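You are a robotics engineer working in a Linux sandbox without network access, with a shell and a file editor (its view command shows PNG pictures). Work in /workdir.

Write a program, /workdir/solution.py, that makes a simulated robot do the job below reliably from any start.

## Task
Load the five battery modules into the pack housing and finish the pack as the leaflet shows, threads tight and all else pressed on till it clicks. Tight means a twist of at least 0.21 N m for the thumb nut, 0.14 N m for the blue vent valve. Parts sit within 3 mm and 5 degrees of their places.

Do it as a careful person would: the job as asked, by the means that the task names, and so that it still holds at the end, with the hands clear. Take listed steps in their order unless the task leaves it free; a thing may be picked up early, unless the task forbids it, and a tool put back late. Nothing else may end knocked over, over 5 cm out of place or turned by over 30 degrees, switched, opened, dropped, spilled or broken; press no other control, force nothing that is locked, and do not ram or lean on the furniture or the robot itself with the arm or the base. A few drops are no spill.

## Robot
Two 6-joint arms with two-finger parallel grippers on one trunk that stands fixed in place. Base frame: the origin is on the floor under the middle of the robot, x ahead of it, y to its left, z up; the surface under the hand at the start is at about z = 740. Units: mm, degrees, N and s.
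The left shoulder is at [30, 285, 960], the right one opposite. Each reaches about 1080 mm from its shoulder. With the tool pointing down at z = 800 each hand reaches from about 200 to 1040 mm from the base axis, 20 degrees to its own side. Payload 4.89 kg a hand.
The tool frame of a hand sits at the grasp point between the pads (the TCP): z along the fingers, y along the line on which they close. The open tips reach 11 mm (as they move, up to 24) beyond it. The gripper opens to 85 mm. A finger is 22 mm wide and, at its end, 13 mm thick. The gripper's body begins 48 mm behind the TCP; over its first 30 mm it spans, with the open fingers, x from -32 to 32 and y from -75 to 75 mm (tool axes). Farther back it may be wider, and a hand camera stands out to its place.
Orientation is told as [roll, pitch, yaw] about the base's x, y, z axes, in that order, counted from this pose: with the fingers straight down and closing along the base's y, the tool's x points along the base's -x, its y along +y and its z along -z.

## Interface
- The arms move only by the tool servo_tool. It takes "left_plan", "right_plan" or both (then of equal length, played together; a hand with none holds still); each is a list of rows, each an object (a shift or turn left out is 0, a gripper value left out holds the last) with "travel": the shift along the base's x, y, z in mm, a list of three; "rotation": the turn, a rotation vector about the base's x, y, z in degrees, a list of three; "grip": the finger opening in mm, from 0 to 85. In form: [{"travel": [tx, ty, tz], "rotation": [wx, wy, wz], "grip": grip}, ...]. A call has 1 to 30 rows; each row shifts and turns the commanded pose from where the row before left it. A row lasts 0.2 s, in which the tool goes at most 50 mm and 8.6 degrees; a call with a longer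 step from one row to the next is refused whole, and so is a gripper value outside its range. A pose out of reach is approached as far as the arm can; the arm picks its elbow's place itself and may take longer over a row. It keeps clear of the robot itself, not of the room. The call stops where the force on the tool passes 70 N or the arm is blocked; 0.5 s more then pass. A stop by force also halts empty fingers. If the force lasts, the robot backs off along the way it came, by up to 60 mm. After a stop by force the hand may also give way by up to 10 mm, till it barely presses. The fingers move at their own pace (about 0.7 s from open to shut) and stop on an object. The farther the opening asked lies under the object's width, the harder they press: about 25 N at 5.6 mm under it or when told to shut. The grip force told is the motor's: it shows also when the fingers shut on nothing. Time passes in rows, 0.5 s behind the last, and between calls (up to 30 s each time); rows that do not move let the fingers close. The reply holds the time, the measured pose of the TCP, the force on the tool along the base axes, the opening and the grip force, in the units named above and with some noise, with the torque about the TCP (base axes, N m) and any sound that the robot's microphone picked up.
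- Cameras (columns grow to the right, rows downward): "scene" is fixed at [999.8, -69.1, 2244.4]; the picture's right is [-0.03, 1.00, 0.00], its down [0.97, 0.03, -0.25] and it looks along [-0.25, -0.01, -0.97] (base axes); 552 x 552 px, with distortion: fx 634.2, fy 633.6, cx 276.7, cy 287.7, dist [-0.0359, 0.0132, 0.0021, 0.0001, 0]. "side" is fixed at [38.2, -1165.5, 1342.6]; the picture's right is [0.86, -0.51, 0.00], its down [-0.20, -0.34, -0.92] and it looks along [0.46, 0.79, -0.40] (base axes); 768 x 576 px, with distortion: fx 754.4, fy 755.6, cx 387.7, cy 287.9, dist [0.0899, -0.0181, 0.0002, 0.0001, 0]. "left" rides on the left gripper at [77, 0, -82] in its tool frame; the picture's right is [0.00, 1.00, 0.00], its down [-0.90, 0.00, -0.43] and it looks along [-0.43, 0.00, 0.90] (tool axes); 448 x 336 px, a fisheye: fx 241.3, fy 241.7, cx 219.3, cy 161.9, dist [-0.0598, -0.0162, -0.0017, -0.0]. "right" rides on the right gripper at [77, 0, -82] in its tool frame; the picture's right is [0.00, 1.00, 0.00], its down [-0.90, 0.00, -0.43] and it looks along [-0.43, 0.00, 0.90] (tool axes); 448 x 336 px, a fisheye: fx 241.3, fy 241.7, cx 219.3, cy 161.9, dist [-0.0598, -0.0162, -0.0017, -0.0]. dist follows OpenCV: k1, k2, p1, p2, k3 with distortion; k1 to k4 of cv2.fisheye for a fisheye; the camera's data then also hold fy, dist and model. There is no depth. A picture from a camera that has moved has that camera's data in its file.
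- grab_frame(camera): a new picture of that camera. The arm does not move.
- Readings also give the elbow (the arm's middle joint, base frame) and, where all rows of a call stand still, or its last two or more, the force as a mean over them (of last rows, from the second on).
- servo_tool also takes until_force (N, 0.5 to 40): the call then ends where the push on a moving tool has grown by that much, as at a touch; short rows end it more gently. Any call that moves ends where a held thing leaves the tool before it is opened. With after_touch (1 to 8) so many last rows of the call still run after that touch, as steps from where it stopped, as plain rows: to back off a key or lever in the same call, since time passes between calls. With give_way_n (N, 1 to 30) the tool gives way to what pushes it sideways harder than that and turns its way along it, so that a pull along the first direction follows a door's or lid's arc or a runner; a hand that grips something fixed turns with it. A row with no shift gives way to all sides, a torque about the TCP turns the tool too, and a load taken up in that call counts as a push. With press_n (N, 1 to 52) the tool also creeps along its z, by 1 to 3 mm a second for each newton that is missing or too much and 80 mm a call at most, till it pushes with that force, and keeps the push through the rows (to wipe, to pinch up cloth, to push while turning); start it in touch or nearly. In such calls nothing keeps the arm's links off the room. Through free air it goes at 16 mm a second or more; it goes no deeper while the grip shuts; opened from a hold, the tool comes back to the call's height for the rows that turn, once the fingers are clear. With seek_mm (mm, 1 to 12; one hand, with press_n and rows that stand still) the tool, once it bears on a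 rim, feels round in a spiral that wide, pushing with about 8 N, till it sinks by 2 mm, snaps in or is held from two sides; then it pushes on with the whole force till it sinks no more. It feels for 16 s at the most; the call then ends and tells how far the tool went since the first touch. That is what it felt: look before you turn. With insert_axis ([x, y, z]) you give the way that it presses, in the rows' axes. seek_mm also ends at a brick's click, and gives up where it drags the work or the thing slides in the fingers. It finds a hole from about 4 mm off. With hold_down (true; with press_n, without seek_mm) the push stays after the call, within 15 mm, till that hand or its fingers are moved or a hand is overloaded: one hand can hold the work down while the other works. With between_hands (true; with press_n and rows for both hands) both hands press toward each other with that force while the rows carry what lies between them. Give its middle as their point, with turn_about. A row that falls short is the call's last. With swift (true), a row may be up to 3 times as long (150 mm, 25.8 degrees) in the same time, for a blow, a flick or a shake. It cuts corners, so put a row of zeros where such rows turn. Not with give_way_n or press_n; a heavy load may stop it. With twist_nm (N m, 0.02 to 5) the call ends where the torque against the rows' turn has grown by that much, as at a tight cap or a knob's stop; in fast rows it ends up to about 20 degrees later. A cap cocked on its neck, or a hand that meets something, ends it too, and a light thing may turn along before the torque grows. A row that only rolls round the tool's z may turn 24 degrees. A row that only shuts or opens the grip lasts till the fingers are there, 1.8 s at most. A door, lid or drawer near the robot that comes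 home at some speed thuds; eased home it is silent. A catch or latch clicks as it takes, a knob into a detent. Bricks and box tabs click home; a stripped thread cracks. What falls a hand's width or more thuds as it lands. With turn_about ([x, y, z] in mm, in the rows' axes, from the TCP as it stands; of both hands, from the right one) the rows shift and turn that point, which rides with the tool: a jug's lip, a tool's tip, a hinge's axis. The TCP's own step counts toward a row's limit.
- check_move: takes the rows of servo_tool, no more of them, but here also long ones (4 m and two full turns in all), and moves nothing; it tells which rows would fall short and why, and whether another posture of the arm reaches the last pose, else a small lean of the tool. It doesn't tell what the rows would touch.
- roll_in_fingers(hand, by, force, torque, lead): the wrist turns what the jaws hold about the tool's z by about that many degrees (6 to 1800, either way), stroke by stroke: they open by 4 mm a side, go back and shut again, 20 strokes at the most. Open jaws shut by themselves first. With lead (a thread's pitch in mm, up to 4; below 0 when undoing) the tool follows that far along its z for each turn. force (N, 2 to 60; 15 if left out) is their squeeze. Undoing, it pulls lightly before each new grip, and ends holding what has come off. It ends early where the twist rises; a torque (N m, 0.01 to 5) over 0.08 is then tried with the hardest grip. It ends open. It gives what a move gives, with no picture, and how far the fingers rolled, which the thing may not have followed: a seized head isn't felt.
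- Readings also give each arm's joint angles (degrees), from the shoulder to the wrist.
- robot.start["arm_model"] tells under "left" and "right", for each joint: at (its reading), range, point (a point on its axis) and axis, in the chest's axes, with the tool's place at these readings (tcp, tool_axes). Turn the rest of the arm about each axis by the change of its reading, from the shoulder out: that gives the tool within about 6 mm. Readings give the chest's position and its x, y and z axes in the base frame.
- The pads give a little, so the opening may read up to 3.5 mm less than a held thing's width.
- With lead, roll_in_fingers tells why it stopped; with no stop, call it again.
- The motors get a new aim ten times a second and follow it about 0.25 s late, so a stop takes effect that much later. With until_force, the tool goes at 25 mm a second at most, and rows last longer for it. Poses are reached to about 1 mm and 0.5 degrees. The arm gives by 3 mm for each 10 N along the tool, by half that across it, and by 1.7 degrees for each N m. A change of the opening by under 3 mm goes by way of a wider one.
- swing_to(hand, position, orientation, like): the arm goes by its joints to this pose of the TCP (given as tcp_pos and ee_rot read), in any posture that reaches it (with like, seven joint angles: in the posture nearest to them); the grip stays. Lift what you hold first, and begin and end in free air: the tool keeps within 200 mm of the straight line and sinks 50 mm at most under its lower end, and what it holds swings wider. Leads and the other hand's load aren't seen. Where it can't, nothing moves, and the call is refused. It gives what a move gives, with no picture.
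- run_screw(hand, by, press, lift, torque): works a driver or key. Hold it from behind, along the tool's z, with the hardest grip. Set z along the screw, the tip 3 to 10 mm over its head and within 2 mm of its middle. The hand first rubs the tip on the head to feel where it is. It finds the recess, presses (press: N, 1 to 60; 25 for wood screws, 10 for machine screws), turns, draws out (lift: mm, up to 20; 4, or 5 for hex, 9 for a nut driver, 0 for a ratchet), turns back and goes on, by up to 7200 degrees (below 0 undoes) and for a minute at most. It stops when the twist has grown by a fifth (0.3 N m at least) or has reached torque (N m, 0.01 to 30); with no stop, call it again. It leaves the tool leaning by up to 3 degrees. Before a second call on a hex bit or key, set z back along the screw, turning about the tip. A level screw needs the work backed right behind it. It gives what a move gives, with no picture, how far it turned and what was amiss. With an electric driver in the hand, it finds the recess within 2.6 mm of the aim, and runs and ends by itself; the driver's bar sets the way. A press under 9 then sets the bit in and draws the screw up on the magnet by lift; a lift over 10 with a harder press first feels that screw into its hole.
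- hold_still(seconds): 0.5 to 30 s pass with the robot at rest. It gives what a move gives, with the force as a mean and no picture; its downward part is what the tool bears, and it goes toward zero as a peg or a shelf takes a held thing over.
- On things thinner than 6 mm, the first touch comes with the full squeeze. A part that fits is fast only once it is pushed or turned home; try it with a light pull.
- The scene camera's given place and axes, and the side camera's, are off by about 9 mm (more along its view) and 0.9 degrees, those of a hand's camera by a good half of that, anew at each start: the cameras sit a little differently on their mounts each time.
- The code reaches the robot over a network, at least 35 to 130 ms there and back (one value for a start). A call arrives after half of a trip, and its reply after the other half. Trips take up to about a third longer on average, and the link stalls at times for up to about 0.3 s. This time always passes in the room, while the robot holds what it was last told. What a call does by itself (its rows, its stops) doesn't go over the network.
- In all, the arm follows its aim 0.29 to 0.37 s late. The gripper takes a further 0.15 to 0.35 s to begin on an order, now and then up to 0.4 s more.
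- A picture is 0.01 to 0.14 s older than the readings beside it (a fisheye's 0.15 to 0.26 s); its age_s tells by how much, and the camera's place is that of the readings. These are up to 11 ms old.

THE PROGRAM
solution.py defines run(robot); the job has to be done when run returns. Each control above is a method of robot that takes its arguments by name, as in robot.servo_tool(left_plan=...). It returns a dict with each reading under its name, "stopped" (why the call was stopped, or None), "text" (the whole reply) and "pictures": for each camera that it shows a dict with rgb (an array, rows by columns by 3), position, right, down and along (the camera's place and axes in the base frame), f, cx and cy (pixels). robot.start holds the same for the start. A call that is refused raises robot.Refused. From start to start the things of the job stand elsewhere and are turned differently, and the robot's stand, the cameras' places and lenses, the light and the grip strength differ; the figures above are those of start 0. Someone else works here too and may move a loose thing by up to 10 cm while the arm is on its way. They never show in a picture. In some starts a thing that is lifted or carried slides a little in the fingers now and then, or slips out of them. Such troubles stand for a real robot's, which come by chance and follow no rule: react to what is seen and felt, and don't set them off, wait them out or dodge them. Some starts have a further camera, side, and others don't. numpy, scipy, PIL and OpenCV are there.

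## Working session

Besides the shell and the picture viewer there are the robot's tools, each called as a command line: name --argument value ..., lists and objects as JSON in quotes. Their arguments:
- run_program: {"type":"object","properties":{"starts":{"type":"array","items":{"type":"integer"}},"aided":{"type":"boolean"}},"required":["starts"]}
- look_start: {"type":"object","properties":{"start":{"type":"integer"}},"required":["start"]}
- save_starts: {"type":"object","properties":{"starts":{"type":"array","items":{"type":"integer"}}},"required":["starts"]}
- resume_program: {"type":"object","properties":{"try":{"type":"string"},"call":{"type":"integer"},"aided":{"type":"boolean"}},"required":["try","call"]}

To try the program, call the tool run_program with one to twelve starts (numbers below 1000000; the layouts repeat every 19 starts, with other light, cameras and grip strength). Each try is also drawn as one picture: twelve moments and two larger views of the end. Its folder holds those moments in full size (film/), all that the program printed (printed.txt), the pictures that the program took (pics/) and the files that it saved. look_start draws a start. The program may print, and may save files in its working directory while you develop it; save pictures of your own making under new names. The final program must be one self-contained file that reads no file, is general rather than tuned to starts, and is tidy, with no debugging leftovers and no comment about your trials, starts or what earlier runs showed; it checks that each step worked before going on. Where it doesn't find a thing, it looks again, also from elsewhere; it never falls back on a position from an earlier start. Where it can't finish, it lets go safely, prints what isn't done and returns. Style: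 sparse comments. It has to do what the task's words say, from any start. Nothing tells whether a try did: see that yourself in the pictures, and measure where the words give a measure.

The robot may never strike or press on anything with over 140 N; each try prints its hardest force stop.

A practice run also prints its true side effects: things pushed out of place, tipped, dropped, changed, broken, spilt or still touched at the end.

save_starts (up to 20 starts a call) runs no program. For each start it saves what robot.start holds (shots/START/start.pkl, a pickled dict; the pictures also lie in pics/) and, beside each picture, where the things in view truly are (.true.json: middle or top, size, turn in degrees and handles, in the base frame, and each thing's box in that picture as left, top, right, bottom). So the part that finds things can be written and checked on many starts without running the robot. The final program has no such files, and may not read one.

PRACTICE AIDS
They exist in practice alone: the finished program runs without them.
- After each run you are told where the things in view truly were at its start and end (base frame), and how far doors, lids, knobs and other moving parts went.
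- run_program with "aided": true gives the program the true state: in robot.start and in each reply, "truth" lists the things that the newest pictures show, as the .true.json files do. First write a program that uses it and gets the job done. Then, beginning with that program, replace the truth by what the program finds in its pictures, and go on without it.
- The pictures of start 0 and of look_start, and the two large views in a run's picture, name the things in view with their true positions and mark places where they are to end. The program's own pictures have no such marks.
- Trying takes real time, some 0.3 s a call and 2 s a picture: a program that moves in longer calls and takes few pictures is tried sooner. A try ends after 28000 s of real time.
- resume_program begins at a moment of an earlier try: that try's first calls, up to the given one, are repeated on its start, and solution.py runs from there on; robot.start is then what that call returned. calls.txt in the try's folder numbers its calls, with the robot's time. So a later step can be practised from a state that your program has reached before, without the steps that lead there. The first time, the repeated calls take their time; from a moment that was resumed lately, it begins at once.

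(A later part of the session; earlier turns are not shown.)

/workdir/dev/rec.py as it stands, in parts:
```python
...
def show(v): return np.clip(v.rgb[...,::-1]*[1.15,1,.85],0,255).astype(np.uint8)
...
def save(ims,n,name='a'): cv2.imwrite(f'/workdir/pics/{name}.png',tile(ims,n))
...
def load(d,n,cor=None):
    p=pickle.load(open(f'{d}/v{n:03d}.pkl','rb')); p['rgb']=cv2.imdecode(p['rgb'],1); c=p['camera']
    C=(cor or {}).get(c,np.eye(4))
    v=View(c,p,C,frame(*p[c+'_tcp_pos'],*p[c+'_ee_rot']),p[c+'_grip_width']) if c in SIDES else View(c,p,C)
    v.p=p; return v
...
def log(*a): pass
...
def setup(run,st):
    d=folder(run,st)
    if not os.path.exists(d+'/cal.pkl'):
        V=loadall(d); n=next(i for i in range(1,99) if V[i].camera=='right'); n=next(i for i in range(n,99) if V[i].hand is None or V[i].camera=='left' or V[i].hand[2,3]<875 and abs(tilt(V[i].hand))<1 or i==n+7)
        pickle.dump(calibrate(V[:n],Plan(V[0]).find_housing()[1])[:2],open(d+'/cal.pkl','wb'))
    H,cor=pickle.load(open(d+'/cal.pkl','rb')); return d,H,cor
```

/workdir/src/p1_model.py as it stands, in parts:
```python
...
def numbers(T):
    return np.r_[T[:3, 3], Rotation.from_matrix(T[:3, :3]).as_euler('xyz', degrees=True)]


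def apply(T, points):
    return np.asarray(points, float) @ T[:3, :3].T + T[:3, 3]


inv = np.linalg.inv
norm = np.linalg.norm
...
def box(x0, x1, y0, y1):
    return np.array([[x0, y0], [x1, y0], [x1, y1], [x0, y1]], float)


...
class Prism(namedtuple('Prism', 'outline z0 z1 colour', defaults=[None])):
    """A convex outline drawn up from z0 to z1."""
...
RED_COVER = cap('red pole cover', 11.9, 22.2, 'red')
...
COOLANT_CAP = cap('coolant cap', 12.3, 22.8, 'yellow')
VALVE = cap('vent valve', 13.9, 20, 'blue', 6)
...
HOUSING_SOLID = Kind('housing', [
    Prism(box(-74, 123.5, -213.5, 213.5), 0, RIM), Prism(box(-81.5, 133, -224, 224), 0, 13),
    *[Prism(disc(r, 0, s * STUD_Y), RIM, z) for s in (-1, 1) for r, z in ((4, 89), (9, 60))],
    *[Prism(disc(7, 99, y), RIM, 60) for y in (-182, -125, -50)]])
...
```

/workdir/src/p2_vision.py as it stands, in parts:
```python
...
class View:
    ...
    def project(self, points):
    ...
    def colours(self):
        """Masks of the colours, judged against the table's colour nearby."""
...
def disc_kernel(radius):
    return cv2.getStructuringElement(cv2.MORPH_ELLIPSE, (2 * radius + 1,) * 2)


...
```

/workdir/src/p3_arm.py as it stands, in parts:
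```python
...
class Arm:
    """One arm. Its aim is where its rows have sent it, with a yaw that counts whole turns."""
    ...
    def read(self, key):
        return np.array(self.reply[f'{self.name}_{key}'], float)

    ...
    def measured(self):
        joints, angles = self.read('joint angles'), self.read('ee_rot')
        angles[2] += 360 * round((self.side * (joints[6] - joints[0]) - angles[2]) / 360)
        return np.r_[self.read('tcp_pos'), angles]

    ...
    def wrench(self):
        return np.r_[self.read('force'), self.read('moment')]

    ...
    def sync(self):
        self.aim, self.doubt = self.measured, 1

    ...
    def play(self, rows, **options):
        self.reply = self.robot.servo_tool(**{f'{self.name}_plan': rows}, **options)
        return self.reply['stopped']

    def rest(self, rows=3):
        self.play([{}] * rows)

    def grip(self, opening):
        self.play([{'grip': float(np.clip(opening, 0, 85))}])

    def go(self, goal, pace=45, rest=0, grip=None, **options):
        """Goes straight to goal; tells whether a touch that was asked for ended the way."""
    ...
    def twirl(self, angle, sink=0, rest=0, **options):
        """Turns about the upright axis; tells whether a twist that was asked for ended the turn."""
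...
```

```bash
cd /workdir; cat build.sh; sed -n 535,540p runs/018_start13/calls.txt; cat > dev/x1.py <<'EOF'
def run(robot):
    a = Arm(robot, 'left')
    def nut(o=None):
        o = robot.grab_frame(camera='scene')
        return [(t.get('middle') or t.get('top'), t.get('turn')) for t in o.get('truth', []) if 'nut' in str(t.get('name'))]
    def regrip():
        a.grip(38); a.go(np.r_[635, 168, 842.3, 0, 0, a.aim[5]]); a.twirl(150 - a.turn, rest=1); a.grip(0); a.rest(3)
    print(nut())
    for step in (2, 6, 20):
        for thr in (.22, .26, .30, .35):
            regrip(); m0 = a.wrench[5]; y0 = a.measured[5]
            n = min(30, int(200 / step))
            s = a.play([{'rotation': [0, 0, -step]}] * n, twist_nm=thr); a.sync()
            print(step, thr, 'm0', m0, 'stop', bool(s), 'turned', round(a.measured[5] - y0, 1), 'M', a.wrench[5], a.opening, a.read('grasp_force'))
        print(nut())
    for thr in (.25, .3, .4):
        a.grip(38); a.twirl(0 - a.turn, rest=1)
        o = robot.roll_in_fingers(hand='left', by=120, force=60, torque=thr, lead=1.25); a.reply = o; a.sync()
        print(thr, [l for l in o['text'].split('\n') if not l.startswith(('t:', 'left_', 'right_', 'chest'))], nut())
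EOF
cat src/p1_model.py src/p2_vision.py src/p3_arm.py dev/x1.py > solution.py
```

```text
#!/bin/sh
cd /workdir; cat src/p[0-9]*.py src/dev_tail.py > solution.py; python -m pyflakes solution.py 2>/dev/null; python -c "import ast;ast.parse(open('solution.py').read())"; wc -l solution.py
535 950.7 s servo_tool
536 952.5 s servo_tool
537 954.3 s servo_tool
538 955.7 s servo_tool
539 956.7 s servo_tool
540 957.7 s servo_tool
```

resume_program --try "018_start13" --call 538 --aided true

```text
start 13: the program ran to its end; ended at 1121 s after 88 calls; force stops 2, the hardest at 85 N; side effects: none; picture: runs/019_start13/film.png
truly, at the start (base frame, mm): small battery module middle [562.0, 322.0, 766.0], turned -169.0 degrees; small battery module middle [677.0, 330.0, 766.0], turned 167.0 degrees; small battery module middle [794.0, 293.0, 766.0], turned -5.0 degrees; small battery module middle [584.0, -341.0, 766.0], turned 18.0 degrees; small battery module middle [714.0, -421.0, 766.0], turned 113.0 degrees; black clamp bar middle [807.0, -36.0, 757.0], turned -91.0 degrees; thumb nut middle [880.0, 100.0, 749.0], turned -171.0 degrees; thumb nut middle [867.0, 47.0, 749.0], turned -124.0 degrees; orange busbar link middle [586.0, -480.0, 750.0], turned 36.0 degrees; orange busbar link middle [738.0, -538.0, 750.0], turned 141.0 degrees; orange busbar link middle [847.0, -512.0, 750.0], turned 55.0 degrees; orange busbar link middle [899.0, -176.0, 750.0], turned 106.0 degrees; red pole cover middle [990.0, 195.0, 751.0], turned 129.0 degrees; black pole cover middle [755.0, -336.0, 751.0], turned -76.0 degrees; yellow coolant cap middle [919.0, -87.0, 751.0], turned 163.0 degrees; yellow coolant cap middle [1010.0, 277.0, 751.0],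 turned 17.0 degrees
truly, at the end (base frame, mm): small battery module middle [635.0, -30.0, 789.0], turned -90.0 degrees; small battery module middle [634.0, 42.0, 789.0], turned 90.0 degrees; small battery module middle [636.0, 114.0, 788.0], turned -90.0 degrees; small battery module middle [635.0, -174.0, 788.0], turned -90.0 degrees; small battery module middle [635.0, -101.0, 788.0], turned 90.0 degrees; black clamp bar middle [636.0, -29.0, 807.0], turned -90.0 degrees; thumb nut middle [635.0, -228.0, 821.0], turned 121.0 degrees; thumb nut middle [664.0, 130.0, 816.0], turned 160.0 degrees; orange busbar link middle [586.0, -480.0, 750.0], turned 36.0 degrees; orange busbar link middle [738.0, -538.0, 750.0], turned 141.0 degrees; orange busbar link middle [847.0, -512.0, 750.0], turned 55.0 degrees; orange busbar link middle [899.0, -176.0, 750.0], turned 106.0 degrees; red pole cover middle [990.0, 195.0, 751.0], turned 129.0 degrees; black pole cover middle [755.0, -336.0, 751.0], turned -76.0 degrees; yellow coolant cap middle [919.0, -87.0, 751.0], turned 163.0 degrees; yellow coolant cap middle [1010.0, 277.0, 751.0], turned 17.0 degrees
[(None, None), (None, None)]
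2 0.22 m0 -0.02 stop False turned -59.6 M 0.04 7.5 19.3
2 0.26 m0 -0.05 stop False turned -59.6 M 0.07 7.6 20.0
2 0.3 m0 -0.02 stop False turned -60.0 M 0.06 7.5 19.6
2 0.35 m0 -0.04 stop False turned -60.0 M 0.06 7.5 19.6
[(None, None), (None, None)]
6 0.22 m0 -0.03 stop False turned -179.8 M 0.03 7.5 20.0
6 0.26 m0 -0.01 stop False turned -180.0 M 0.05 7.4 20.1
6 0.3 m0 -0.05 stop False turned -179.7 M 0.06 7.5 19.5
6 0.35 m0 -0.04 stop False turned -179.8 M 0.05 7.6 20.4
[(None, None), (None, None)]
20 0.22 m0 -0.06 stop False turned -199.8 M 0.08 7.6 20.0
20 0.26 m0 -0.02 stop False turned -199.9 M 0.09 7.8 19.6
20 0.3 m0 -0.05 stop False turned -200.0 M 0.09 7.6 19.4
20 0.35 m0 -0.03 stop False turned -200.1 M 0.08 7.5 19.6
[(None, None), (None, None)]
0.25 ['stops so far: 2, the hardest at 85 N', 'fingers rolled: 120.0', 'strokes: 2'] [(None, None), (None, None)]
0.3 ['stops so far: 2, the hardest at 85 N', 'fingers rolled: 120.0', 'strokes: 2'] [(None, None), (None, None)]
0.4 ['stops so far: 2, the hardest at 85 N', 'fingers rolled: 120.0', 'strokes: 2'] [(None, None), (None, None)]
```

```bash
cd /workdir; grep -nE "TROUBLE|DROP|TIGHT" runs/017_start2/log.txt | cut -c1-200; n=$(grep -n "^TIGHT" runs/017_start2/log.txt | head -1| cut -d: -f1); sed -n "$((n-3)),$((n+4))p" runs/017_start2/log.txt | cut -c1-150; python - <<'EOF'
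import json,glob
print(json.load(open(sorted(glob.glob('/workdir/shots/2/**/*scene*.true.json',recursive=True))[0])).__repr__()[:900])
EOF
```

```text
64:TROUBLE the module slid in the fingers
88:TROUBLE the module slid in the fingers
183:TROUBLE the module slid in the fingers
524:TIGHT thumb nut [0.08, 0.1, 0.09, 0.12, 0.12, 0.24, 0.23, 0.29, 0.19, 0.22, 0.18, 0.12, 0.1, 0.09, 0.04, 0.19, 0.27, 0.29, 0.23, 0.16]
619:TIGHT thumb nut [0.05, 0.05, 0.09, 0.05, 0.04, 0.08, 0.07, 0.09, 0.05, 0.07, 0.07, 0.1, 0.09, 0.05, 0.05, 0.06, 0.08, 0.06, 0.08, 0.09, 0.1, 0.13, 0.1, 0.1, 0.09, 0.09, 0.17, 0.1, 0.12, 0.1, 0.13,
711:TROUBLE the link wasn't where it had been seen
987:TIGHT vent valve [0.19, 0.18, 0.39]
   #467 803.5 l 5 535.0 168.4 841.5 R 0.0 -0.2 -137.3 F -2.5 0.5 0.0 M 0.01 0.07 0.29 g 29.5 19.8 
   #468 805.3 l 5 535.3 168.6 841.5 R -0.1 -0.3 -141.2 F -3.9 0.9 0.6 M -0.02 0.06 0.23 g 29.5 19.7 
   #469 807.0 l 5 534.8 168.1 841.4 R -0.2 -0.3 -144.4 F -1.8 1.9 0.6 M -0.02 -0.02 0.16 g 29.9 19.7 
TIGHT thumb nut [0.08, 0.1, 0.09, 0.12, 0.12, 0.24, 0.23, 0.29, 0.19, 0.22, 0.18, 0.12, 0.1, 0.09, 0.04, 0.19, 0.27, 0.29, 0.23, 0.16]
   #470 807.9 l 1 534.8 168.1 841.4 R -0.2 -0.3 -144.5 F -1.1 -0.2 1.1 M 0.03 0.05 0.17 g 29.9 19.9 
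   #471 809.3 l 1 534.7 168.1 841.4 R -0.2 -0.3 -145.0 F -0.1 0.8 -1.0 M 0.02 0.04 -0.01 g 36.4 0.1 
   #472 810.6 l 3 534.1 168.9 877.4 R -0.1 -0.3 -145.0 F -0.3 -1.0 0.1 M -0.01 -0.01 -0.01 g 36.4 0.1 
   #473 812.1 l 1 534.1 168.9 877.5 R -0.1 -0.3 -145.0 F 0.1 0.2 -0.3 M -0.02 0.02 0.0 g 0.1 15.0 
{'time_s': 0.0, 'things': [{'name': 'small battery module', 'centre': [479.0, 313.0, 766.0], 'size': [52.0, 120.0, 53.0], 'yaw': -17.0, 'tilt': 0, 'foot_top_z': [740.0, 793.0], 'box': [98, 310, 145, 335]}, {'name': 'small battery module', 'centre': [614.0, 317.0, 766.0], 'size': [52.0, 120.0, 53.0], 'yaw': -150.0, 'tilt': 0, 'foot_top_z': [740.0, 793.0], 'box': [83, 244, 144, 292]}, {'name': 'small battery module', 'centre': [723.0, 376.0, 766.0], 'size': [52.0, 120.0, 53.0], 'yaw': -9.0, 'tilt': 0, 'foot_top_z': [740.0, 793.0], 'box': [59, 207, 118, 239]}, {'name': 'small battery module', 'centre': [503.0, -344.0, 766.0], 'size': [52.0, 120.0, 53.0], 'yaw': -176.0, 'tilt': 0, 'foot_top_z': [740.0, 793.0], 'box': [373, 293, 432, 321]}, {'name': 'small battery module', 'centre': [598.0, -364.0, 766.0], 'size': [52.0, 120.0, 53.0], 'yaw': 4.0, 'tilt': 0, 'foot_top_z': [740.0, 793.0], 'box'
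```

```bash
cd /workdir; sed -i "s/np.r_\[635, 168, 842.3/np.r_[535, 168.3, 841.5/; s/return \[(t.get('middle') or t.get('top'), t.get('turn')) for t in o.get('truth', \[\]) if 'nut' in str(t.get('name'))\]/return [t['yaw'] for t in o.get('truth', []) if 'nut' in t['name']]/; s/camera='scene'/camera='left'/" dev/x1.py; cat src/p1_model.py src/p2_vision.py src/p3_arm.py dev/x1.py > solution.py; tail -22 solution.py | head -8
```

```text
        """The hand's pose in which its camera looks at point."""
        turn = frame(0, 0, 0, roll, pitch, yaw)
        return frame(*point - apply(turn @ CAMERA_MOUNT, [0, 0, distance])) @ turn
def run(robot):
    a = Arm(robot, 'left')
    def nut(o=None):
        o = robot.grab_frame(camera='left')
        return [t['yaw'] for t in o.get('truth', []) if 'nut' in t['name']]
```

resume_program --try "017_start2" --call 471 --aided true

```text
start 2: the program ran to its end; ended at 975 s after 88 calls; force stops 0; side effects: none; picture: runs/020_start2/film.png
truly, at the start (base frame, mm): small battery module middle [479.0, 313.0, 766.0], turned -17.0 degrees; small battery module middle [614.0, 317.0, 766.0], turned -150.0 degrees; small battery module middle [723.0, 376.0, 766.0], turned -9.0 degrees; small battery module middle [503.0, -344.0, 766.0], turned -176.0 degrees; small battery module middle [598.0, -364.0, 766.0], turned 4.0 degrees; black clamp bar middle [710.0, -30.0, 757.0], turned -90.0 degrees; thumb nut middle [825.0, 37.0, 749.0], turned -119.0 degrees; thumb nut middle [900.0, 185.0, 749.0], turned 77.0 degrees; orange busbar link middle [722.0, -307.0, 750.0], turned -161.0 degrees; orange busbar link middle [444.0, -425.0, 750.0], turned -87.0 degrees; orange busbar link middle [723.0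, -448.0, 750.0], turned 106.0 degrees; orange busbar link middle [783.0, -194.0, 750.0], turned 114.0 degrees; red pole cover middle [828.0, -101.0, 751.0], turned -35.0 degrees; black pole cover middle [766.0, 38.0, 751.0], turned 27.0 degrees; yellow coolant cap middle [848.0, 142.0, 751.0], turned -20.0 degrees; yellow coolant cap middle [836.0, 231.0, 751.0], turned 103.0 degrees
truly, at the end (base frame, mm): small battery module middle [535.0, -29.0, 788.0], turned -90.0 degrees; small battery module middle [534.0, 115.0, 796.0], turned -90.0 degrees; small battery module middle [535.0, 42.0, 789.0], turned 90.0 degrees; small battery module middle [535.0, -102.0, 789.0], turned 90.0 degrees; small battery module middle [536.0, -173.0, 789.0], turned -90.0 degrees; black clamp bar middle [710.0, -30.0, 757.0], turned -90.0 degrees; thumb nut middle [535.0, -228.0, 823.0], turned -48.0 degrees; thumb nut middle [535.0, 168.0, 821.0], turned 76.0 degrees; orange busbar link middle [722.0, -307.0, 750.0], turned -161.0 degrees; orange busbar link middle [444.0, -425.0, 750.0], turned -87.0 degrees; orange busbar link middle [723.0, -448.0, 750.0], turned 106.0 degrees; orange busbar link middle [783.0, -194.0, 750.0], turned 114.0 degrees; red pole cover middle [828.0, -101.0, 751.0], turned -35.0 degrees; black pole cover middle [766.0, 38.0, 751.0], turned 27.0 degrees; yellow coolant cap middle [848.0, 142.0, 751.0], turned -20.0 degrees; yellow coolant cap middle [836.0, 231.0, 751.0], turned 103.0 degrees
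[-48.0, 76.0]
2 0.22 m0 0.01 stop True turned -16.1 M -0.16 29.3 20.3
2 0.26 m0 -0.02 stop True turned -16.2 M -0.21 29.2 19.7
2 0.3 m0 -0.05 stop True turned -16.1 M -0.21 29.3 19.7
2 0.35 m0 0.0 stop True turned -17.7 M -0.05 29.2 20.1
[-48.0, 77.0]
6 0.22 m0 0.0 stop True turned -15.9 M -0.27 29.2 20.0
6 0.26 m0 0.01 stop True turned -16.4 M -0.07 29.1 19.7
6 0.3 m0 -0.01 stop True turned -16.7 M -0.07 28.8 19.4
6 0.35 m0 -0.04 stop False turned -179.6 M 0.21 30.1 20.0
[-48.0, 76.0]
20 0.22 m0 0.02 stop True turned -24.7 M -0.09 29.9 19.2
20 0.26 m0 0.03 stop True turned -25.6 M -0.1 30.3 19.2
20 0.3 m0 0.02 stop True turned -51.0 M -0.08 29.4 19.9
20 0.35 m0 -0.01 stop False turned -199.3 M 0.34 29.1 19.8
[-48.0, 76.0]
0.25 ['fingers rolled: 16.0', 'strokes: 2', 'stopped: the twist at the wrist rose to the torque asked for'] [-48.0, 76.0]
0.3 ['fingers rolled: 15.0', 'strokes: 2', 'stopped: the twist at the wrist rose to the torque asked for'] [-48.0, 76.0]
0.4 ['fingers rolled: 120.0', 'strokes: 2'] [-48.0, 76.0]
```

```bash
cd /workdir/dev; cat > ends.py <<'EOF'
from rec import *
for d in sorted(sum([glob.glob(f'/workdir/runs/{int(r):03d}_*') for r in sys.argv[1:]],[])):
    p=pickle.load(open(sorted(glob.glob(d+'/v*.pkl'))[-1],'rb'))
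    print(d[-11:],p['camera'],' '.join(f"{t['name'].split()[-1][:3]}{t['centre'][2]:.0f}" +(f"/{t['tilt']}" if t['tilt']>2 else '') for t in p['truth'] or []))
EOF
python ends.py 17 18; cd ..; sed -n 1,3p runs/020_start2/calls.txt; grep -n "^TROUBLE" runs/017_start2/log.txt | head -3
```

```text
/017_start1 scene mod788 mod788 mod788 mod788 mod788 bar807 nut821 nut821 lin813 lin813 lin813 lin813 cov814 cov814 cap794 cap795
017_start12 scene mod788 mod788 mod788 mod788 mod788 bar807 nut821 nut821 lin813 lin813 lin813 lin813 cov814 cov814 cap795 cap795
/017_start2 scene mod788 mod788 mod788 mod788 mod788 bar807 nut821 nut821 lin813 lin813 lin813 lin813 cov814 cov814 cap795 cap794
/017_start5 scene mod788 mod788 mod788 mod788 mod788 bar807 nut821 nut821 lin813 lin813 lin813 lin813 cov814 cov814 cap794 cap794
/017_start6 scene mod788 mod788 mod788 mod788 mod788 bar807 nut821 nut821 lin813 lin813 lin813 lin813 cov814 cov814 cap794 cap794
/017_start9 scene mod788 mod788 mod788 mod788 mod788 bar807 nut821 nut821 lin750 lin813 lin813 lin813 cov751 cov751 cap751 cap751
018_start10 scene mod788 mod788 mod788 mod788 mod788 bar807 nut821 nut821 lin813 lin813 lin813 lin813 cov814 cov814 cap795 cap751
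018_start11 scene mod788 mod788 mod788 mod788 mod788 bar807 nut821 nut821 lin813 lin813 lin813 lin813 cov751/90 cov751 cap751 cap751
018_start13 left mod789 mod789 mod788 mod788 mod788 bar808 nut821 nut851 lin750 lin750 lin750 lin750 cov751 cov751 cap751 cap751
018_start14 scene mod788 mod788 mod788 mod788 mod788 bar807 nut821 nut821 lin813 lin813 lin813 lin813 cov814 cov814 cap794 cap794
018_start15 scene mod788 mod788 mod788 mod788 mod788 bar807 nut821 nut821 lin813 lin813 lin813 lin813 cov814 cov814 cap795 cap794
018_start16 scene mod788 mod788 mod788 mod788 mod788 bar807 nut821 nut821 lin813 lin813 lin813 lin813 cov814 cov814 cap751 cap794
018_start18 scene mod788 mod788 mod788 mod788 mod788 bar807 nut821 nut821 lin813 lin813 lin813 lin813 cov751 cov751 cap751 cap751
/018_start3 scene mod788 mod788 mod788 mod788 mod788 bar807 nut821 nut821 lin813 lin813 lin813 lin813 cov814 cov814 cap794 cap794
/018_start4 scene mod788 mod788 mod788 mod788 mod788 bar807 nut821 nut821 lin813 lin813 lin813 lin813 cov814 cov814 cap795 cap751/180
/018_start7 scene mod788 mod788 mod788 mod788 mod788 bar807 nut821 nut821 lin813 lin813 lin813 lin813 cov814 cov814 cap794 cap795
/018_start8 scene mod788 mod788 mod788 mod788 mod788 bar807 nut821 nut821 lin813 lin813 lin813 lin813 cov814 cov814 cap794 cap795
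/018_start9 scene mod788 mod788 mod788 mod788 mod788 bar807 nut821 nut821 lin813 lin813 lin813 lin813 cov814 cov814 cap794 cap795
1 3.4 s servo_tool
2 5.6 s servo_tool
3 6.7 s servo_tool
64:TROUBLE the module slid in the fingers
88:TROUBLE the module slid in the fingers
183:TROUBLE the module slid in the fingers
```

```bash
cd /workdir/dev; cat > t12.py <<'EOF'
from rec import *
ims=[]
def wire(v,T,prisms,s,im):
    for p in prisms:
        for z in (p.z0,p.z1):
            o=p.outline; pts=np.vstack([np.linspace(a,b,20) for a,b in zip(o,np.roll(o,-1,0))]); u=v.project(apply(T,np.c_[pts,np.full(len(pts),z)]))
            cv2.polylines(im,[(((u+.5)*s-.5)*16).astype(np.int32)],True,(0,255,0),1,16,4)
    return im
for st,n in ((10,60),(9,54),(16,73),(16,75)):
    d,H,cor=setup(18,st); v=load(d,n,cor); s=2
    im=cv2.resize(show(v),None,fx=s,fy=s,interpolation=cv2.INTER_CUBIC); ims.append(wire(v,H,HOUSING_SOLID.prisms[1:2],s,im)); print(numbers(inv(H)@v.hand))
save(ims,2)
EOF
python t12.py
```

```text
[-28.98 245.08 122.5    0.2   -0.3  -75.04]
[-109.25 -161.15  129.12   16.1    24.9   -79.29]
[ 56.7  247.64 127.29   0.   -44.9  -90.12]
[ 56.5  246.14 127.39   0.   -44.9  -90.12]
```

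View /workdir/pics/a.png

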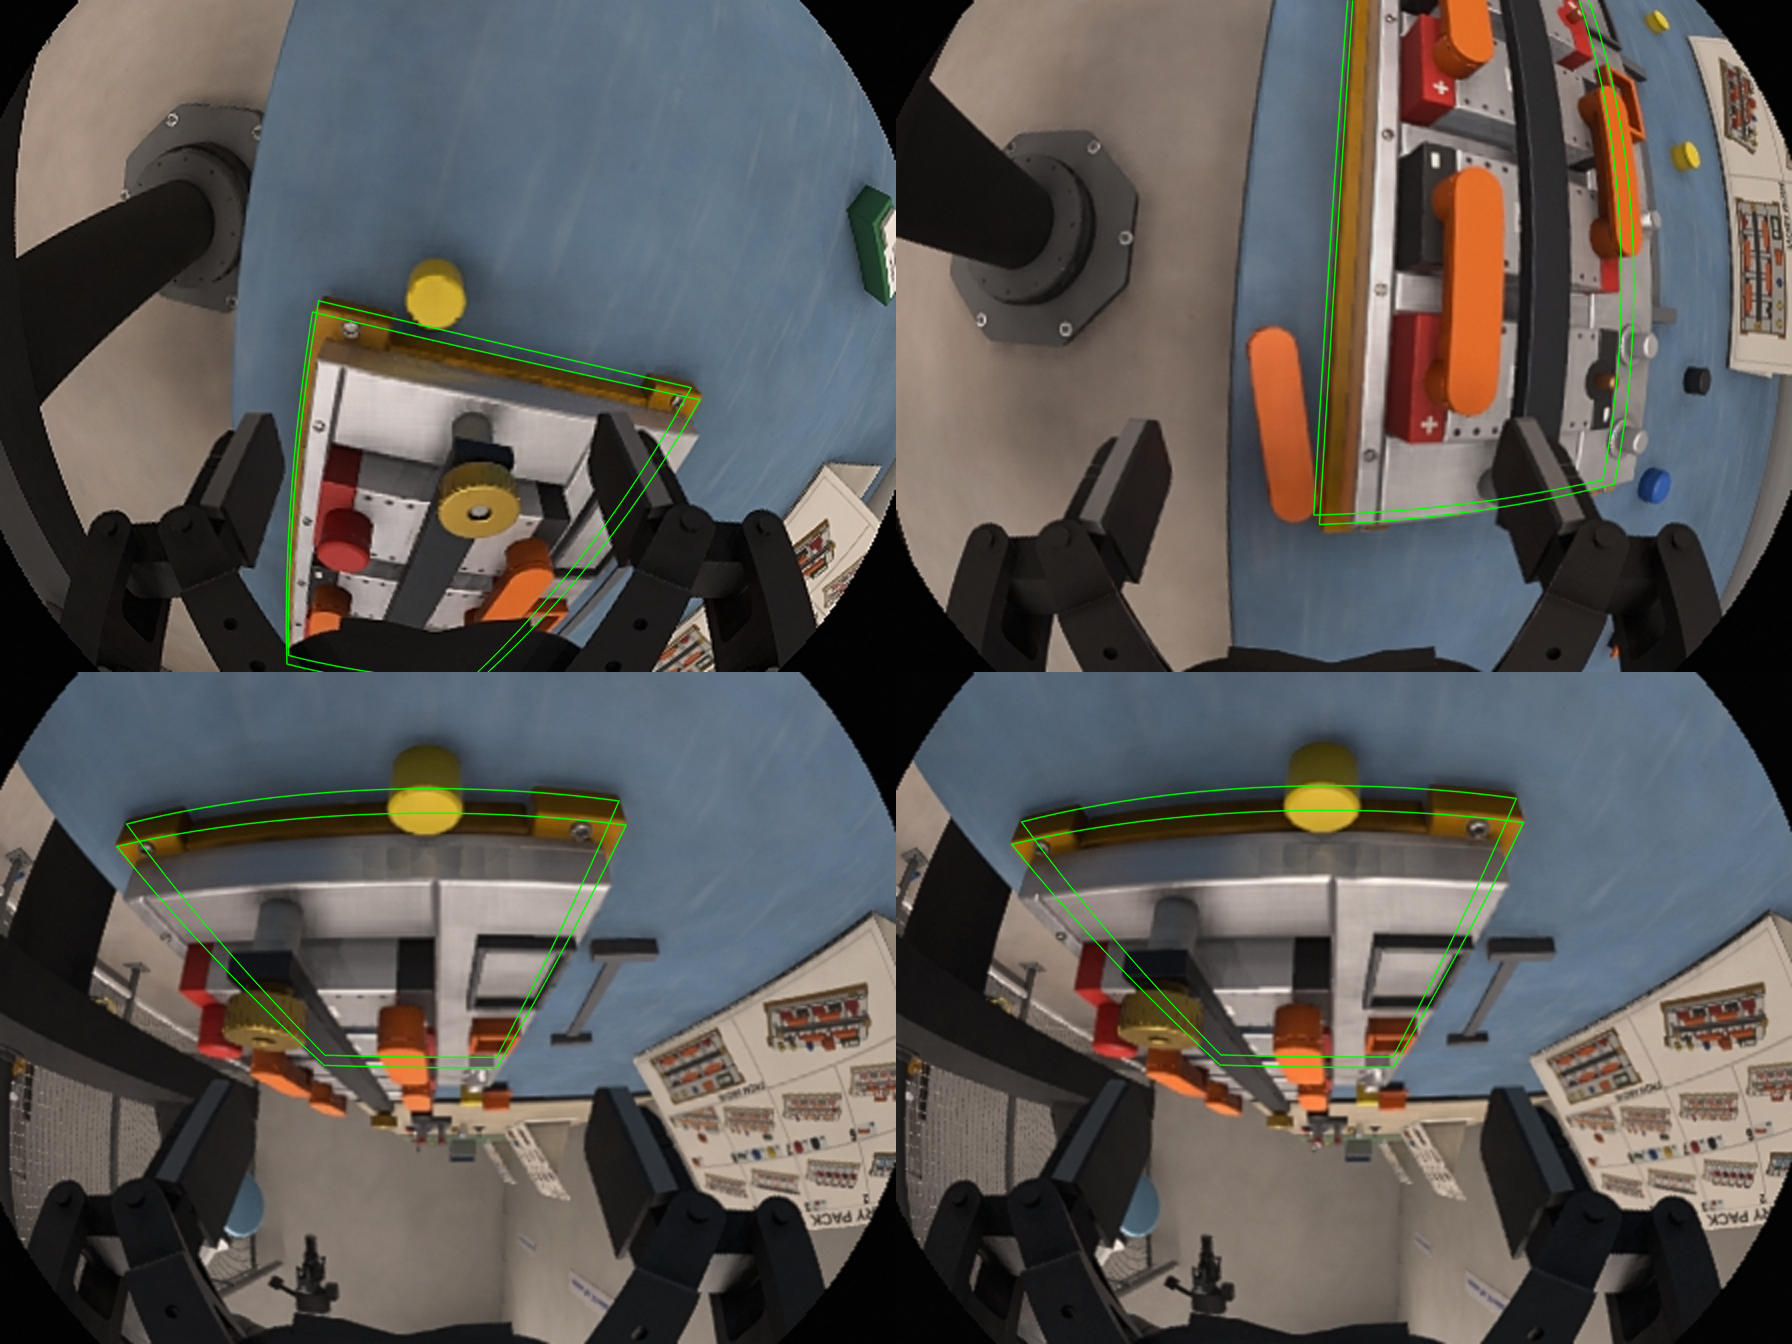

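```bash
cd /workdir/dev; cat > t12.py <<'EOF'
from rec import *
ims=[]
def crop(v,T,prisms,c,r=32,s=7):
    u=v.project(apply(T,[c]))[0]; M=np.array([[s,0,(r-u[0])*s],[0,s,(r-u[1])*s]])
    im=cv2.warpAffine(np.clip(show(v)*1.4,0,255).astype(np.uint8),M,(int(2*r*s),)*2,flags=cv2.INTER_CUBIC)
    for p in prisms:
        o=p.outline; pts=np.vstack([np.linspace(a,b,40) for a,b in zip(o,np.roll(o,-1,0))])
        for z in (p.z0,p.z1):
            u=v.project(apply(T,np.c_[pts,np.full(len(pts),z)]))
            cv2.polylines(im,[(np.c_[u,np.ones(len(u))]@M.T*16).astype(np.int32)],True,(0,255,0),1,16,4)
    return im
P=[Prism(box(-83.5,133,-226,226),0,14.5)]
for st,n,c in ((10,60,(-65,224,8)),(10,60,(115,224,8)),(9,54,(-82,-215,8)),(9,54,(-82,-100,8)),(16,73,(-65,224,8)),(16,73,(115,224,8))):
    d,H,cor=setup(18,st); v=load(d,n,cor); ims.append(crop(v,H,P,c))
save(ims,3)
EOF
python t12.py; grep -B3 "met something" ../runs/018_start10/log.txt ../runs/018_start9/log.txt ../runs/018_start16/log.txt| grep "as was\|push" | cut -c1-170 | awk 'NR%3==1'
```

```text
../runs/018_start10/log.txt-   #695 1223.0 l 13 455.4 215.1 779.2 R 0.0 -0.2 -75.0 F 0.8 0.3 0.1 M -0.03 -0.01 0.01 g 33.9 0.1 stopped in row 13 (left hand): the force on
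../runs/018_start10/log.txt-   #731 1281.8 l 12 456.3 215.0 779.1 R -0.1 -0.2 -75.0 F 0.6 -1.2 1.3 M -0.03 0.02 0.03 g 33.9 0.0 stopped in row 12 (left hand): the force o
../runs/018_start9/log.txt-   #569 1014.1 r 12 425.2 -192.2 774.7 R 16.1 25.0 -79.3 F -0.6 0.0 0.1 M 0.04 0.01 -0.01 g 30.7 0.0 stopped in row 12 (right hand): the force 
../runs/018_start9/log.txt-   #605 1123.2 r 12 425.3 -191.0 774.9 R 16.1 24.9 -79.3 F -0.3 0.7 0.6 M -0.03 -0.04 0.0 g 31.1 0.0 stopped in row 12 (right hand): the force 
```

View /workdir/pics/a.png

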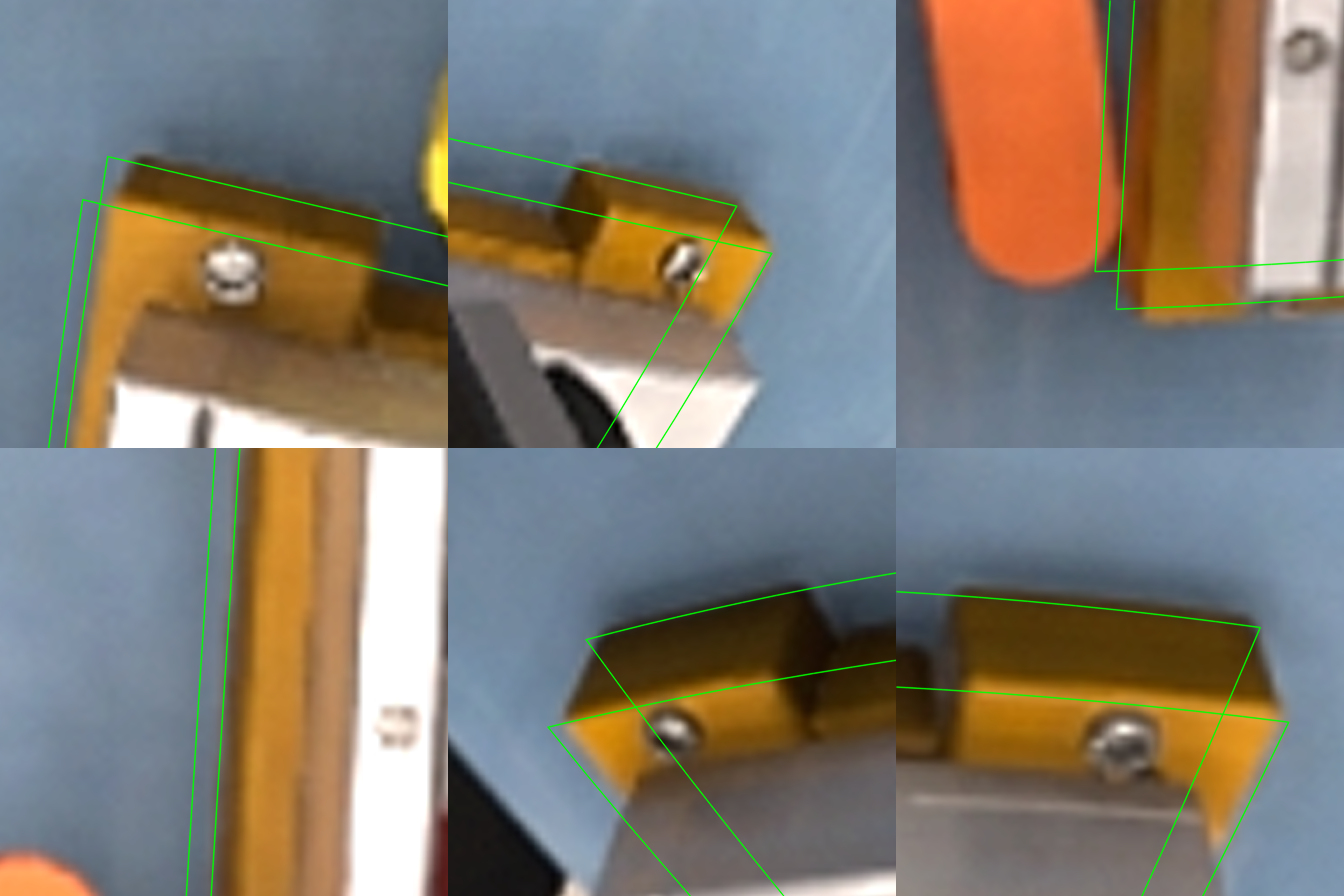

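```bash
cd /workdir/dev; grep -E "^(GRIP|LOAD) red" ../runs/018_start18/log.txt | head -5; grep -hE "^LOAD" ../runs/01[78]_*/log.txt | awk '{q=$(NF-2)/$(NF-1); m=$NF; if(q<.55||m>2.5) print}' | cut -c1-110; cat > t13.py <<'EOF'
from rec import *
ims=[]
d,H,cor=setup(18,18)
for n in (60,61,62,63): ims.append(show(load(d,n,cor)))
d,H,cor=setup(18,4); L=open(d+'/log.txt').read().split('\n')
save(ims,2)
EOF
python t13.py
```

```text
GRIP red pole cover [0.09, 0.0, -32.97, 0.0, 0.0, 0.0] seen [0.21, 0.25, 0.4, 0.01, 0.43, -0.0] 0.88 0.99
LOAD red pole cover [0.18, -0.08, -0.16, 0.0, -0.56, 0.0] 0.31 0.88 0.24
LOAD red pole cover [0.85, 0.01, 0.33, -0.0, 0.15, 0.0] 0.21 0.88 1.62
LOAD red pole cover [-0.24, -0.01, -0.03, 0.0, 0.08, 0.0] 0.41 0.88 0.35
GRIP red pole cover [-0.69, 0.0, -32.97, 0.0, 0.0, 0.0] seen [-0.08, 0.17, 0.43, 0.0, 0.65, -0.0] 0.94 0.66
LOAD module [0.24, -0.07, -3.02, -0.02, -0.79, 0.06] 0.61 0.92 3.56
LOAD red pole cover [1.08, 0.04, -0.92, -0.01, -1.28, 0.0] 0.44 0.97 0.41
LOAD module [1.95, 0.05, -1.15, 0.0, 4.28, -0.0] 0.77 0.94 3.73
LOAD module [-1.72, 0.35, 0.16, 0.03, -0.11, -0.16] 0.64 0.89 3.8
LOAD module [1.79, 0.12, -2.12, 0.02, 3.9, -359.94] 0.6 0.87 5.3
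LOAD link [-0.17, 0.25, -1.64, -0.0, 0.98, 0.01] 0.48 0.95 2.33
LOAD module [-6.19, -0.29, 0.23, 0.01, -6.08, 0.15] 0.44 0.84 4.42
LOAD link [0.14, 0.03, -0.76, 0.02, 0.49, -359.99] 0.5 1.0 0.69
LOAD link [0.0, 0.02, -1.25, -0.06, -0.3, 0.01] 0.47 0.93 1.32
LOAD red pole cover [1.66, 0.14, -0.82, 0.0, -1.71, 0.0] 0.33 0.88 0.96
LOAD coolant cap [0.86, 0.09, 1.27, -0.02, 0.7, 0.0] 0.97 1.0 3.16
LOAD module [-1.71, 0.13, -1.69, -0.0, 2.69, -0.03] 0.52 1.0 1.95
LOAD red pole cover [0.04, -0.02, 0.5, -0.38, 0.01, -0.0] 0.42 1.0 0.8
LOAD red pole cover [0.31, 0.07, -0.07, 0.4, 0.21, -0.0] 0.3 0.84 0.26
LOAD red pole cover [0.4, 0.09, 0.3, 0.04, 0.03, -0.0] 0.43 0.93 0.97
LOAD module [-1.35, 0.54, -1.16, 0.03, 0.83, 0.18] 0.53 0.97 1.45
LOAD module [-0.27, -0.27, -1.29, 0.0, 1.53, 0.07] 0.55 0.9 3.01
LOAD module [-0.31, -0.1, -1.51, 0.02, 1.47, 0.03] 0.68 0.9 2.93
LOAD module [-0.29, -0.15, -0.67, 0.02, 1.82, 0.02] 0.55 0.9 3.03
LOAD module [-1.46, -0.39, -0.31, 0.06, 1.3, -0.01] 0.53 0.97 1.49
LOAD red pole cover [1.54, -0.04, -0.71, 0.01, -1.39, -0.0] 0.4 1.0 1.01
LOAD red pole cover [0.93, -0.14, -0.07, -0.01, -0.18, 0.0] 0.47 1.0 1.32
LOAD module [-0.52, -0.03, 0.21, 0.01, 0.68, 0.11] 0.48 0.9 0.47
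LOAD module [3.75, 0.14, -0.18, -0.0, -3.9, 0.08] 0.44 0.85 3.1
LOAD module [3.54, 0.61, -1.24, -0.06, -4.06, 0.2] 0.44 0.94 4.09
LOAD red pole cover [1.12, 0.09, -0.14, 0.01, -0.48, 0.0] 0.16 0.81 1.4
LOAD red pole cover [0.93, -0.1, 0.08, -0.01, 0.03, 0.0] 0.29 0.81 1.57
LOAD red pole cover [-0.45, -0.09, 0.36, -0.01, 0.41, 0.0] 0.39 0.81 0.26
LOAD module [0.95, 0.01, -0.39, 0.02, -1.15, 0.07] 0.44 0.87 0.68
LOAD module [0.13, -0.1, -0.57, 0.06, -0.34, 0.01] 0.42 0.87 0.43
LOAD red pole cover [0.18, -0.08, -0.16, 0.0, -0.56, 0.0] 0.31 0.88 0.24
LOAD red pole cover [0.85, 0.01, 0.33, -0.0, 0.15, 0.0] 0.21 0.88 1.62
LOAD red pole cover [-0.24, -0.01, -0.03, 0.0, 0.08, 0.0] 0.41 0.88 0.35
LOAD red pole cover [0.99, -0.03, -0.12, 0.0, -0.56, 0.0] 0.28 0.94 1.09
LOAD red pole cover [0.77, -0.03, 0.36, -0.0, 0.39, 0.0] 0.22 0.94 1.64
LOAD red pole cover [-0.34, 0.04, 0.1, 0.0, 0.27, 0.0] 0.35 0.94 0.3
LOAD red pole cover [1.2, 0.08, -0.55, 0.01, -0.98, 0.0] 0.34 0.87 0.77
LOAD red pole cover [0.85, 0.11, 0.16, -0.0, -0.04, 0.0] 0.22 0.87 1.38
LOAD red pole cover [-0.39, 0.09, 0.3, 0.01, 0.35, -0.0] 0.4 0.87 0.2
LOAD red pole cover [0.17, 0.06, -0.22, -0.0, -0.41, 0.0] 0.19 0.87 0.21
LOAD red pole cover [1.17, 0.04, 0.05, -0.01, -0.33, 0.0] 0.29 0.87 1.6
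LOAD red pole cover [-0.38, 0.04, 0.17, 0.0, 0.36, 0.0] 0.38 0.87 0.23
LOAD red pole cover [0.75, 0.11, -0.29, 0.0, -0.72, 0.0] 0.33 0.91 0.54
LOAD red pole cover [0.79, -0.01, 0.24, -0.0, 0.22, -0.0] 0.18 0.91 1.45
LOAD red pole cover [0.13, 0.15, -0.53, 0.01, -0.63, 0.0] 0.3 0.91 0.68
LOAD red pole cover [0.99, 0.24, -0.2, 0.0, -0.45, 0.0] 0.34 0.97 1.14
LOAD red pole cover [1.16, 0.09, -0.03, -0.01, -0.34, -0.0] 0.28 0.97 1.52
LOAD red pole cover [-0.2, -0.0, 0.04, 0.0, 0.11, 0.0] 0.39 0.97 0.2
LOAD module [0.21, 0.02, 0.34, 0.03, 0.03, 0.03] 0.48 0.9 0.19
LOAD module [-2.21, -0.18, -0.66, 0.05, 1.64, -0.03] 0.47 0.94 1.3
LOAD red pole cover [1.12, 0.08, -0.27, -0.0, -0.89, -0.0] 0.32 0.71 0.88
LOAD red pole cover [-0.22, 0.02, -0.18, -0.0, 0.06, -0.0] 0.35 0.71 0.48
LOAD module [-0.61, -0.22, 0.26, 0.01, 0.91, 0.02] 0.45 0.85 0.91
LOAD module [5.14, -0.09, 0.14, 0.01, -5.06, -0.02] 0.42 0.82 3.88
LOAD red pole cover [0.59, 0.11, 0.45, 0.0, 0.01, 0.0] 0.16 0.84 1.56
LOAD red pole cover [0.35, -0.07, 0.46, -0.01, 0.53, 0.0] 0.29 0.84 1.39
LOAD module [1.97, -0.19, -0.5, 0.05, -2.4, -0.0] 0.45 0.85 1.91
LOAD module [5.67, 0.37, -0.27, -0.05, -5.79, 0.07] 0.42 0.85 4.9
LOAD module [3.1, 0.31, -0.65, -0.01, -3.26, 0.18] 0.37 0.87 3.11
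LOAD module [-0.09, 0.07, -0.2, 0.02, 0.1, 0.1] 0.45 0.87 0.33
LOAD link [0.96, 0.17, 1.32, -0.02, -1.09, -0.04] 0.38 0.95 0.82
LOAD red pole cover [1.43, 0.2, 0.07, 0.01, -0.3, 0.0] 0.12 0.79 2.21
LOAD red pole cover [1.08, 0.06, 0.27, 0.0, 0.18, -0.0] 0.15 0.79 2.08
LOAD red pole cover [-0.57, 0.17, 0.64, 0.01, 0.45, -0.0] 0.32 0.79 0.35
LOAD red pole cover [1.22, 0.2, -1.32, 0.01, -1.57, 0.0] 0.42 0.87 0.76
LOAD red pole cover [-0.37, 0.07, 0.54, -0.0, 0.76, -0.0] 0.47 0.87 0.45
```

View /workdir/pics/a.png

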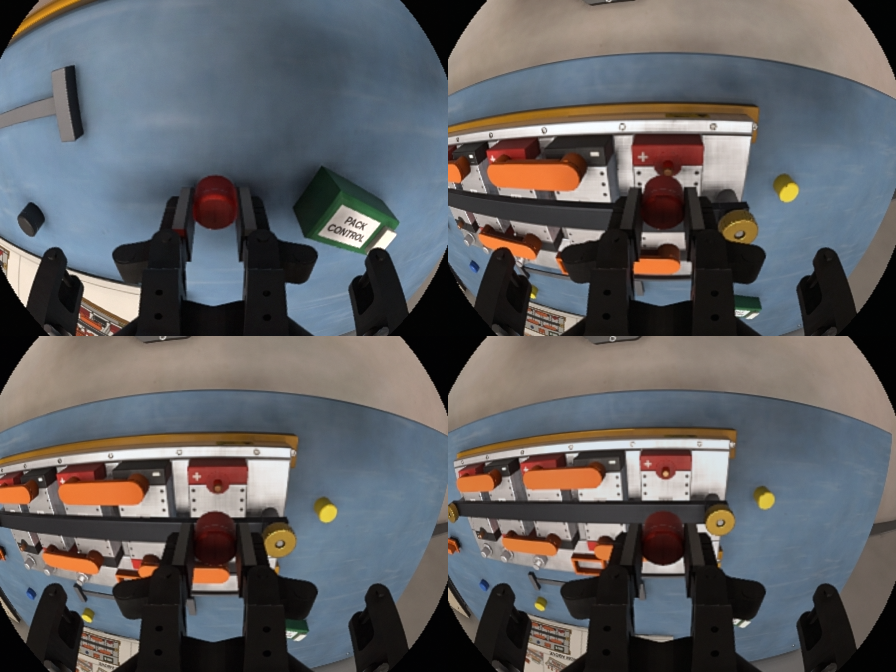

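```bash
cd /workdir/runs; for s in 13 18; do grep -B14 "module sticks" 018_start$s/log.txt | cut -c1-150 | grep -E "^[A-Z]|--"; done; grep -B9 -m1 "module sticks" 018_start18/log.txt | cut -c1-135; cd ../dev; cat > t13.py <<'EOF'
from rec import *
import re
ims=[]
for st,word,K in ((4,'cap',COOLANT_CAP),(8,'valve',VALVE),(11,'cover',RED_COVER)):
    d,H,cor=setup(18,st); L=open(d+'/log.txt').read().split('\n')
    i=max(k for k,l in enumerate(L) if l.startswith('DROP')); ns=[int(x.split()[2]) for x in L[i:] if ' view ' in x and 'scene' not in x]
    out=[]
    for n in ns[:12]:
        v=load(d,n,cor)
        if v.opening<80: continue
        m=v.colours()[K.prisms[0].colour]*v.usable; m=cv2.erode(np.uint8(m),disc_kernel(3)); c,_,stt,mid=cv2.connectedComponentsWithStats(m)
        if c<2: continue
        k=1+np.argmin(norm(mid[1:]-[220,170],axis=1)); u=mid[k]; r,s=32,5
        out.append(cv2.warpAffine(np.clip(show(v)*1.3,0,255).astype(np.uint8),np.array([[s,0,(r-u[0])*s],[0,s,(r-u[1])*s]]),(2*r*s,)*2,flags=cv2.INTER_CUBIC))
    ims+=(out+[out[0]*0]*4)[:4]
save(ims,4)
EOF
python t13.py
```

```text
PROBE module [-0.7, -0.08] [0.34, -0.5, -3.5, 0.0, -0.1, 0.19] [-0.5, 2.78, 2.85, 0.02, -0.07, -0.08]
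PROBE module [-0.82, 0.61] [0.64, 0.4, -3.3, 0.0, -0.2, 0.39] [-0.8, -0.23, 1.95, 0.03, -0.04, 0.02]
LOWER module 6.7
LOWER module 6.7
LOWER module 6.6
TROUBLE the module sticks on its way in
LOAD module [0.63, -0.19, 0.28, 0.08, -0.61, -0.01] 0.77 0.87 0.66
PROBE module [0.0, 0.0] [0.47, 0.63, -2.4, 0.1, -0.0, 0.36] [-1.05, -0.62, 1.47, 0.04, -0.09, 0.0]
LOWER module 6.2
LOWER module 5.9
LOWER module 5.2
TROUBLE the module sticks on its way in
--
LOAD module [0.74, -0.27, 0.47, -0.01, -0.45, 0.11] 0.45 0.73 0.58
PROBE module [0.0, 0.0] [0.1, 0.43, -3.2, 0.0, 0.0, -0.14] [0.05, 0.1, 1.07, 0.03, -0.02, -0.05]
LOWER module 4.4
LOWER module 4.0
LOWER module 2.5
TROUBLE the module sticks on its way in
   #191 311.6 l 3 585.4 214.7 827.0 R 0.1 0.2 0.3 F -0.6 0.3 -5.1 M 0.0 0.0 0.01 g 51.9 38.8 
   #192 314.1 l 9 585.7 214.7 821.0 R 0.1 0.1 0.3 F -1.6 -0.3 -3.7 M 0.03 -0.09 0.0 g 51.9 38.0 
PROBE module [0.0, 0.0] [0.47, 0.63, -2.4, 0.1, -0.0, 0.36] [-1.05, -0.62, 1.47, 0.04, -0.09, 0.0]
   #193 315.2 l 5 585.4 214.6 820.6 R 0.1 0.2 0.3 F -0.4 0.5 -5.2 M -0.04 0.0 -0.02 g 51.9 39.0 stopped in row 3 (left hand): the force
LOWER module 6.2
   #194 316.3 l 5 585.4 214.5 820.3 R 0.1 0.0 0.2 F -1.1 0.2 -2.3 M -0.06 -0.11 -0.03 g 51.9 38.8 stopped in row 3 (left hand): the for
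LOWER module 5.9
   #195 317.4 l 5 585.7 214.6 819.6 R 0.1 0.2 0.2 F -0.4 -0.9 -6.4 M -0.02 0.03 -0.01 g 51.9 38.5 stopped in row 2 (left hand): the for
LOWER module 5.2
TROUBLE the module sticks on its way in
```

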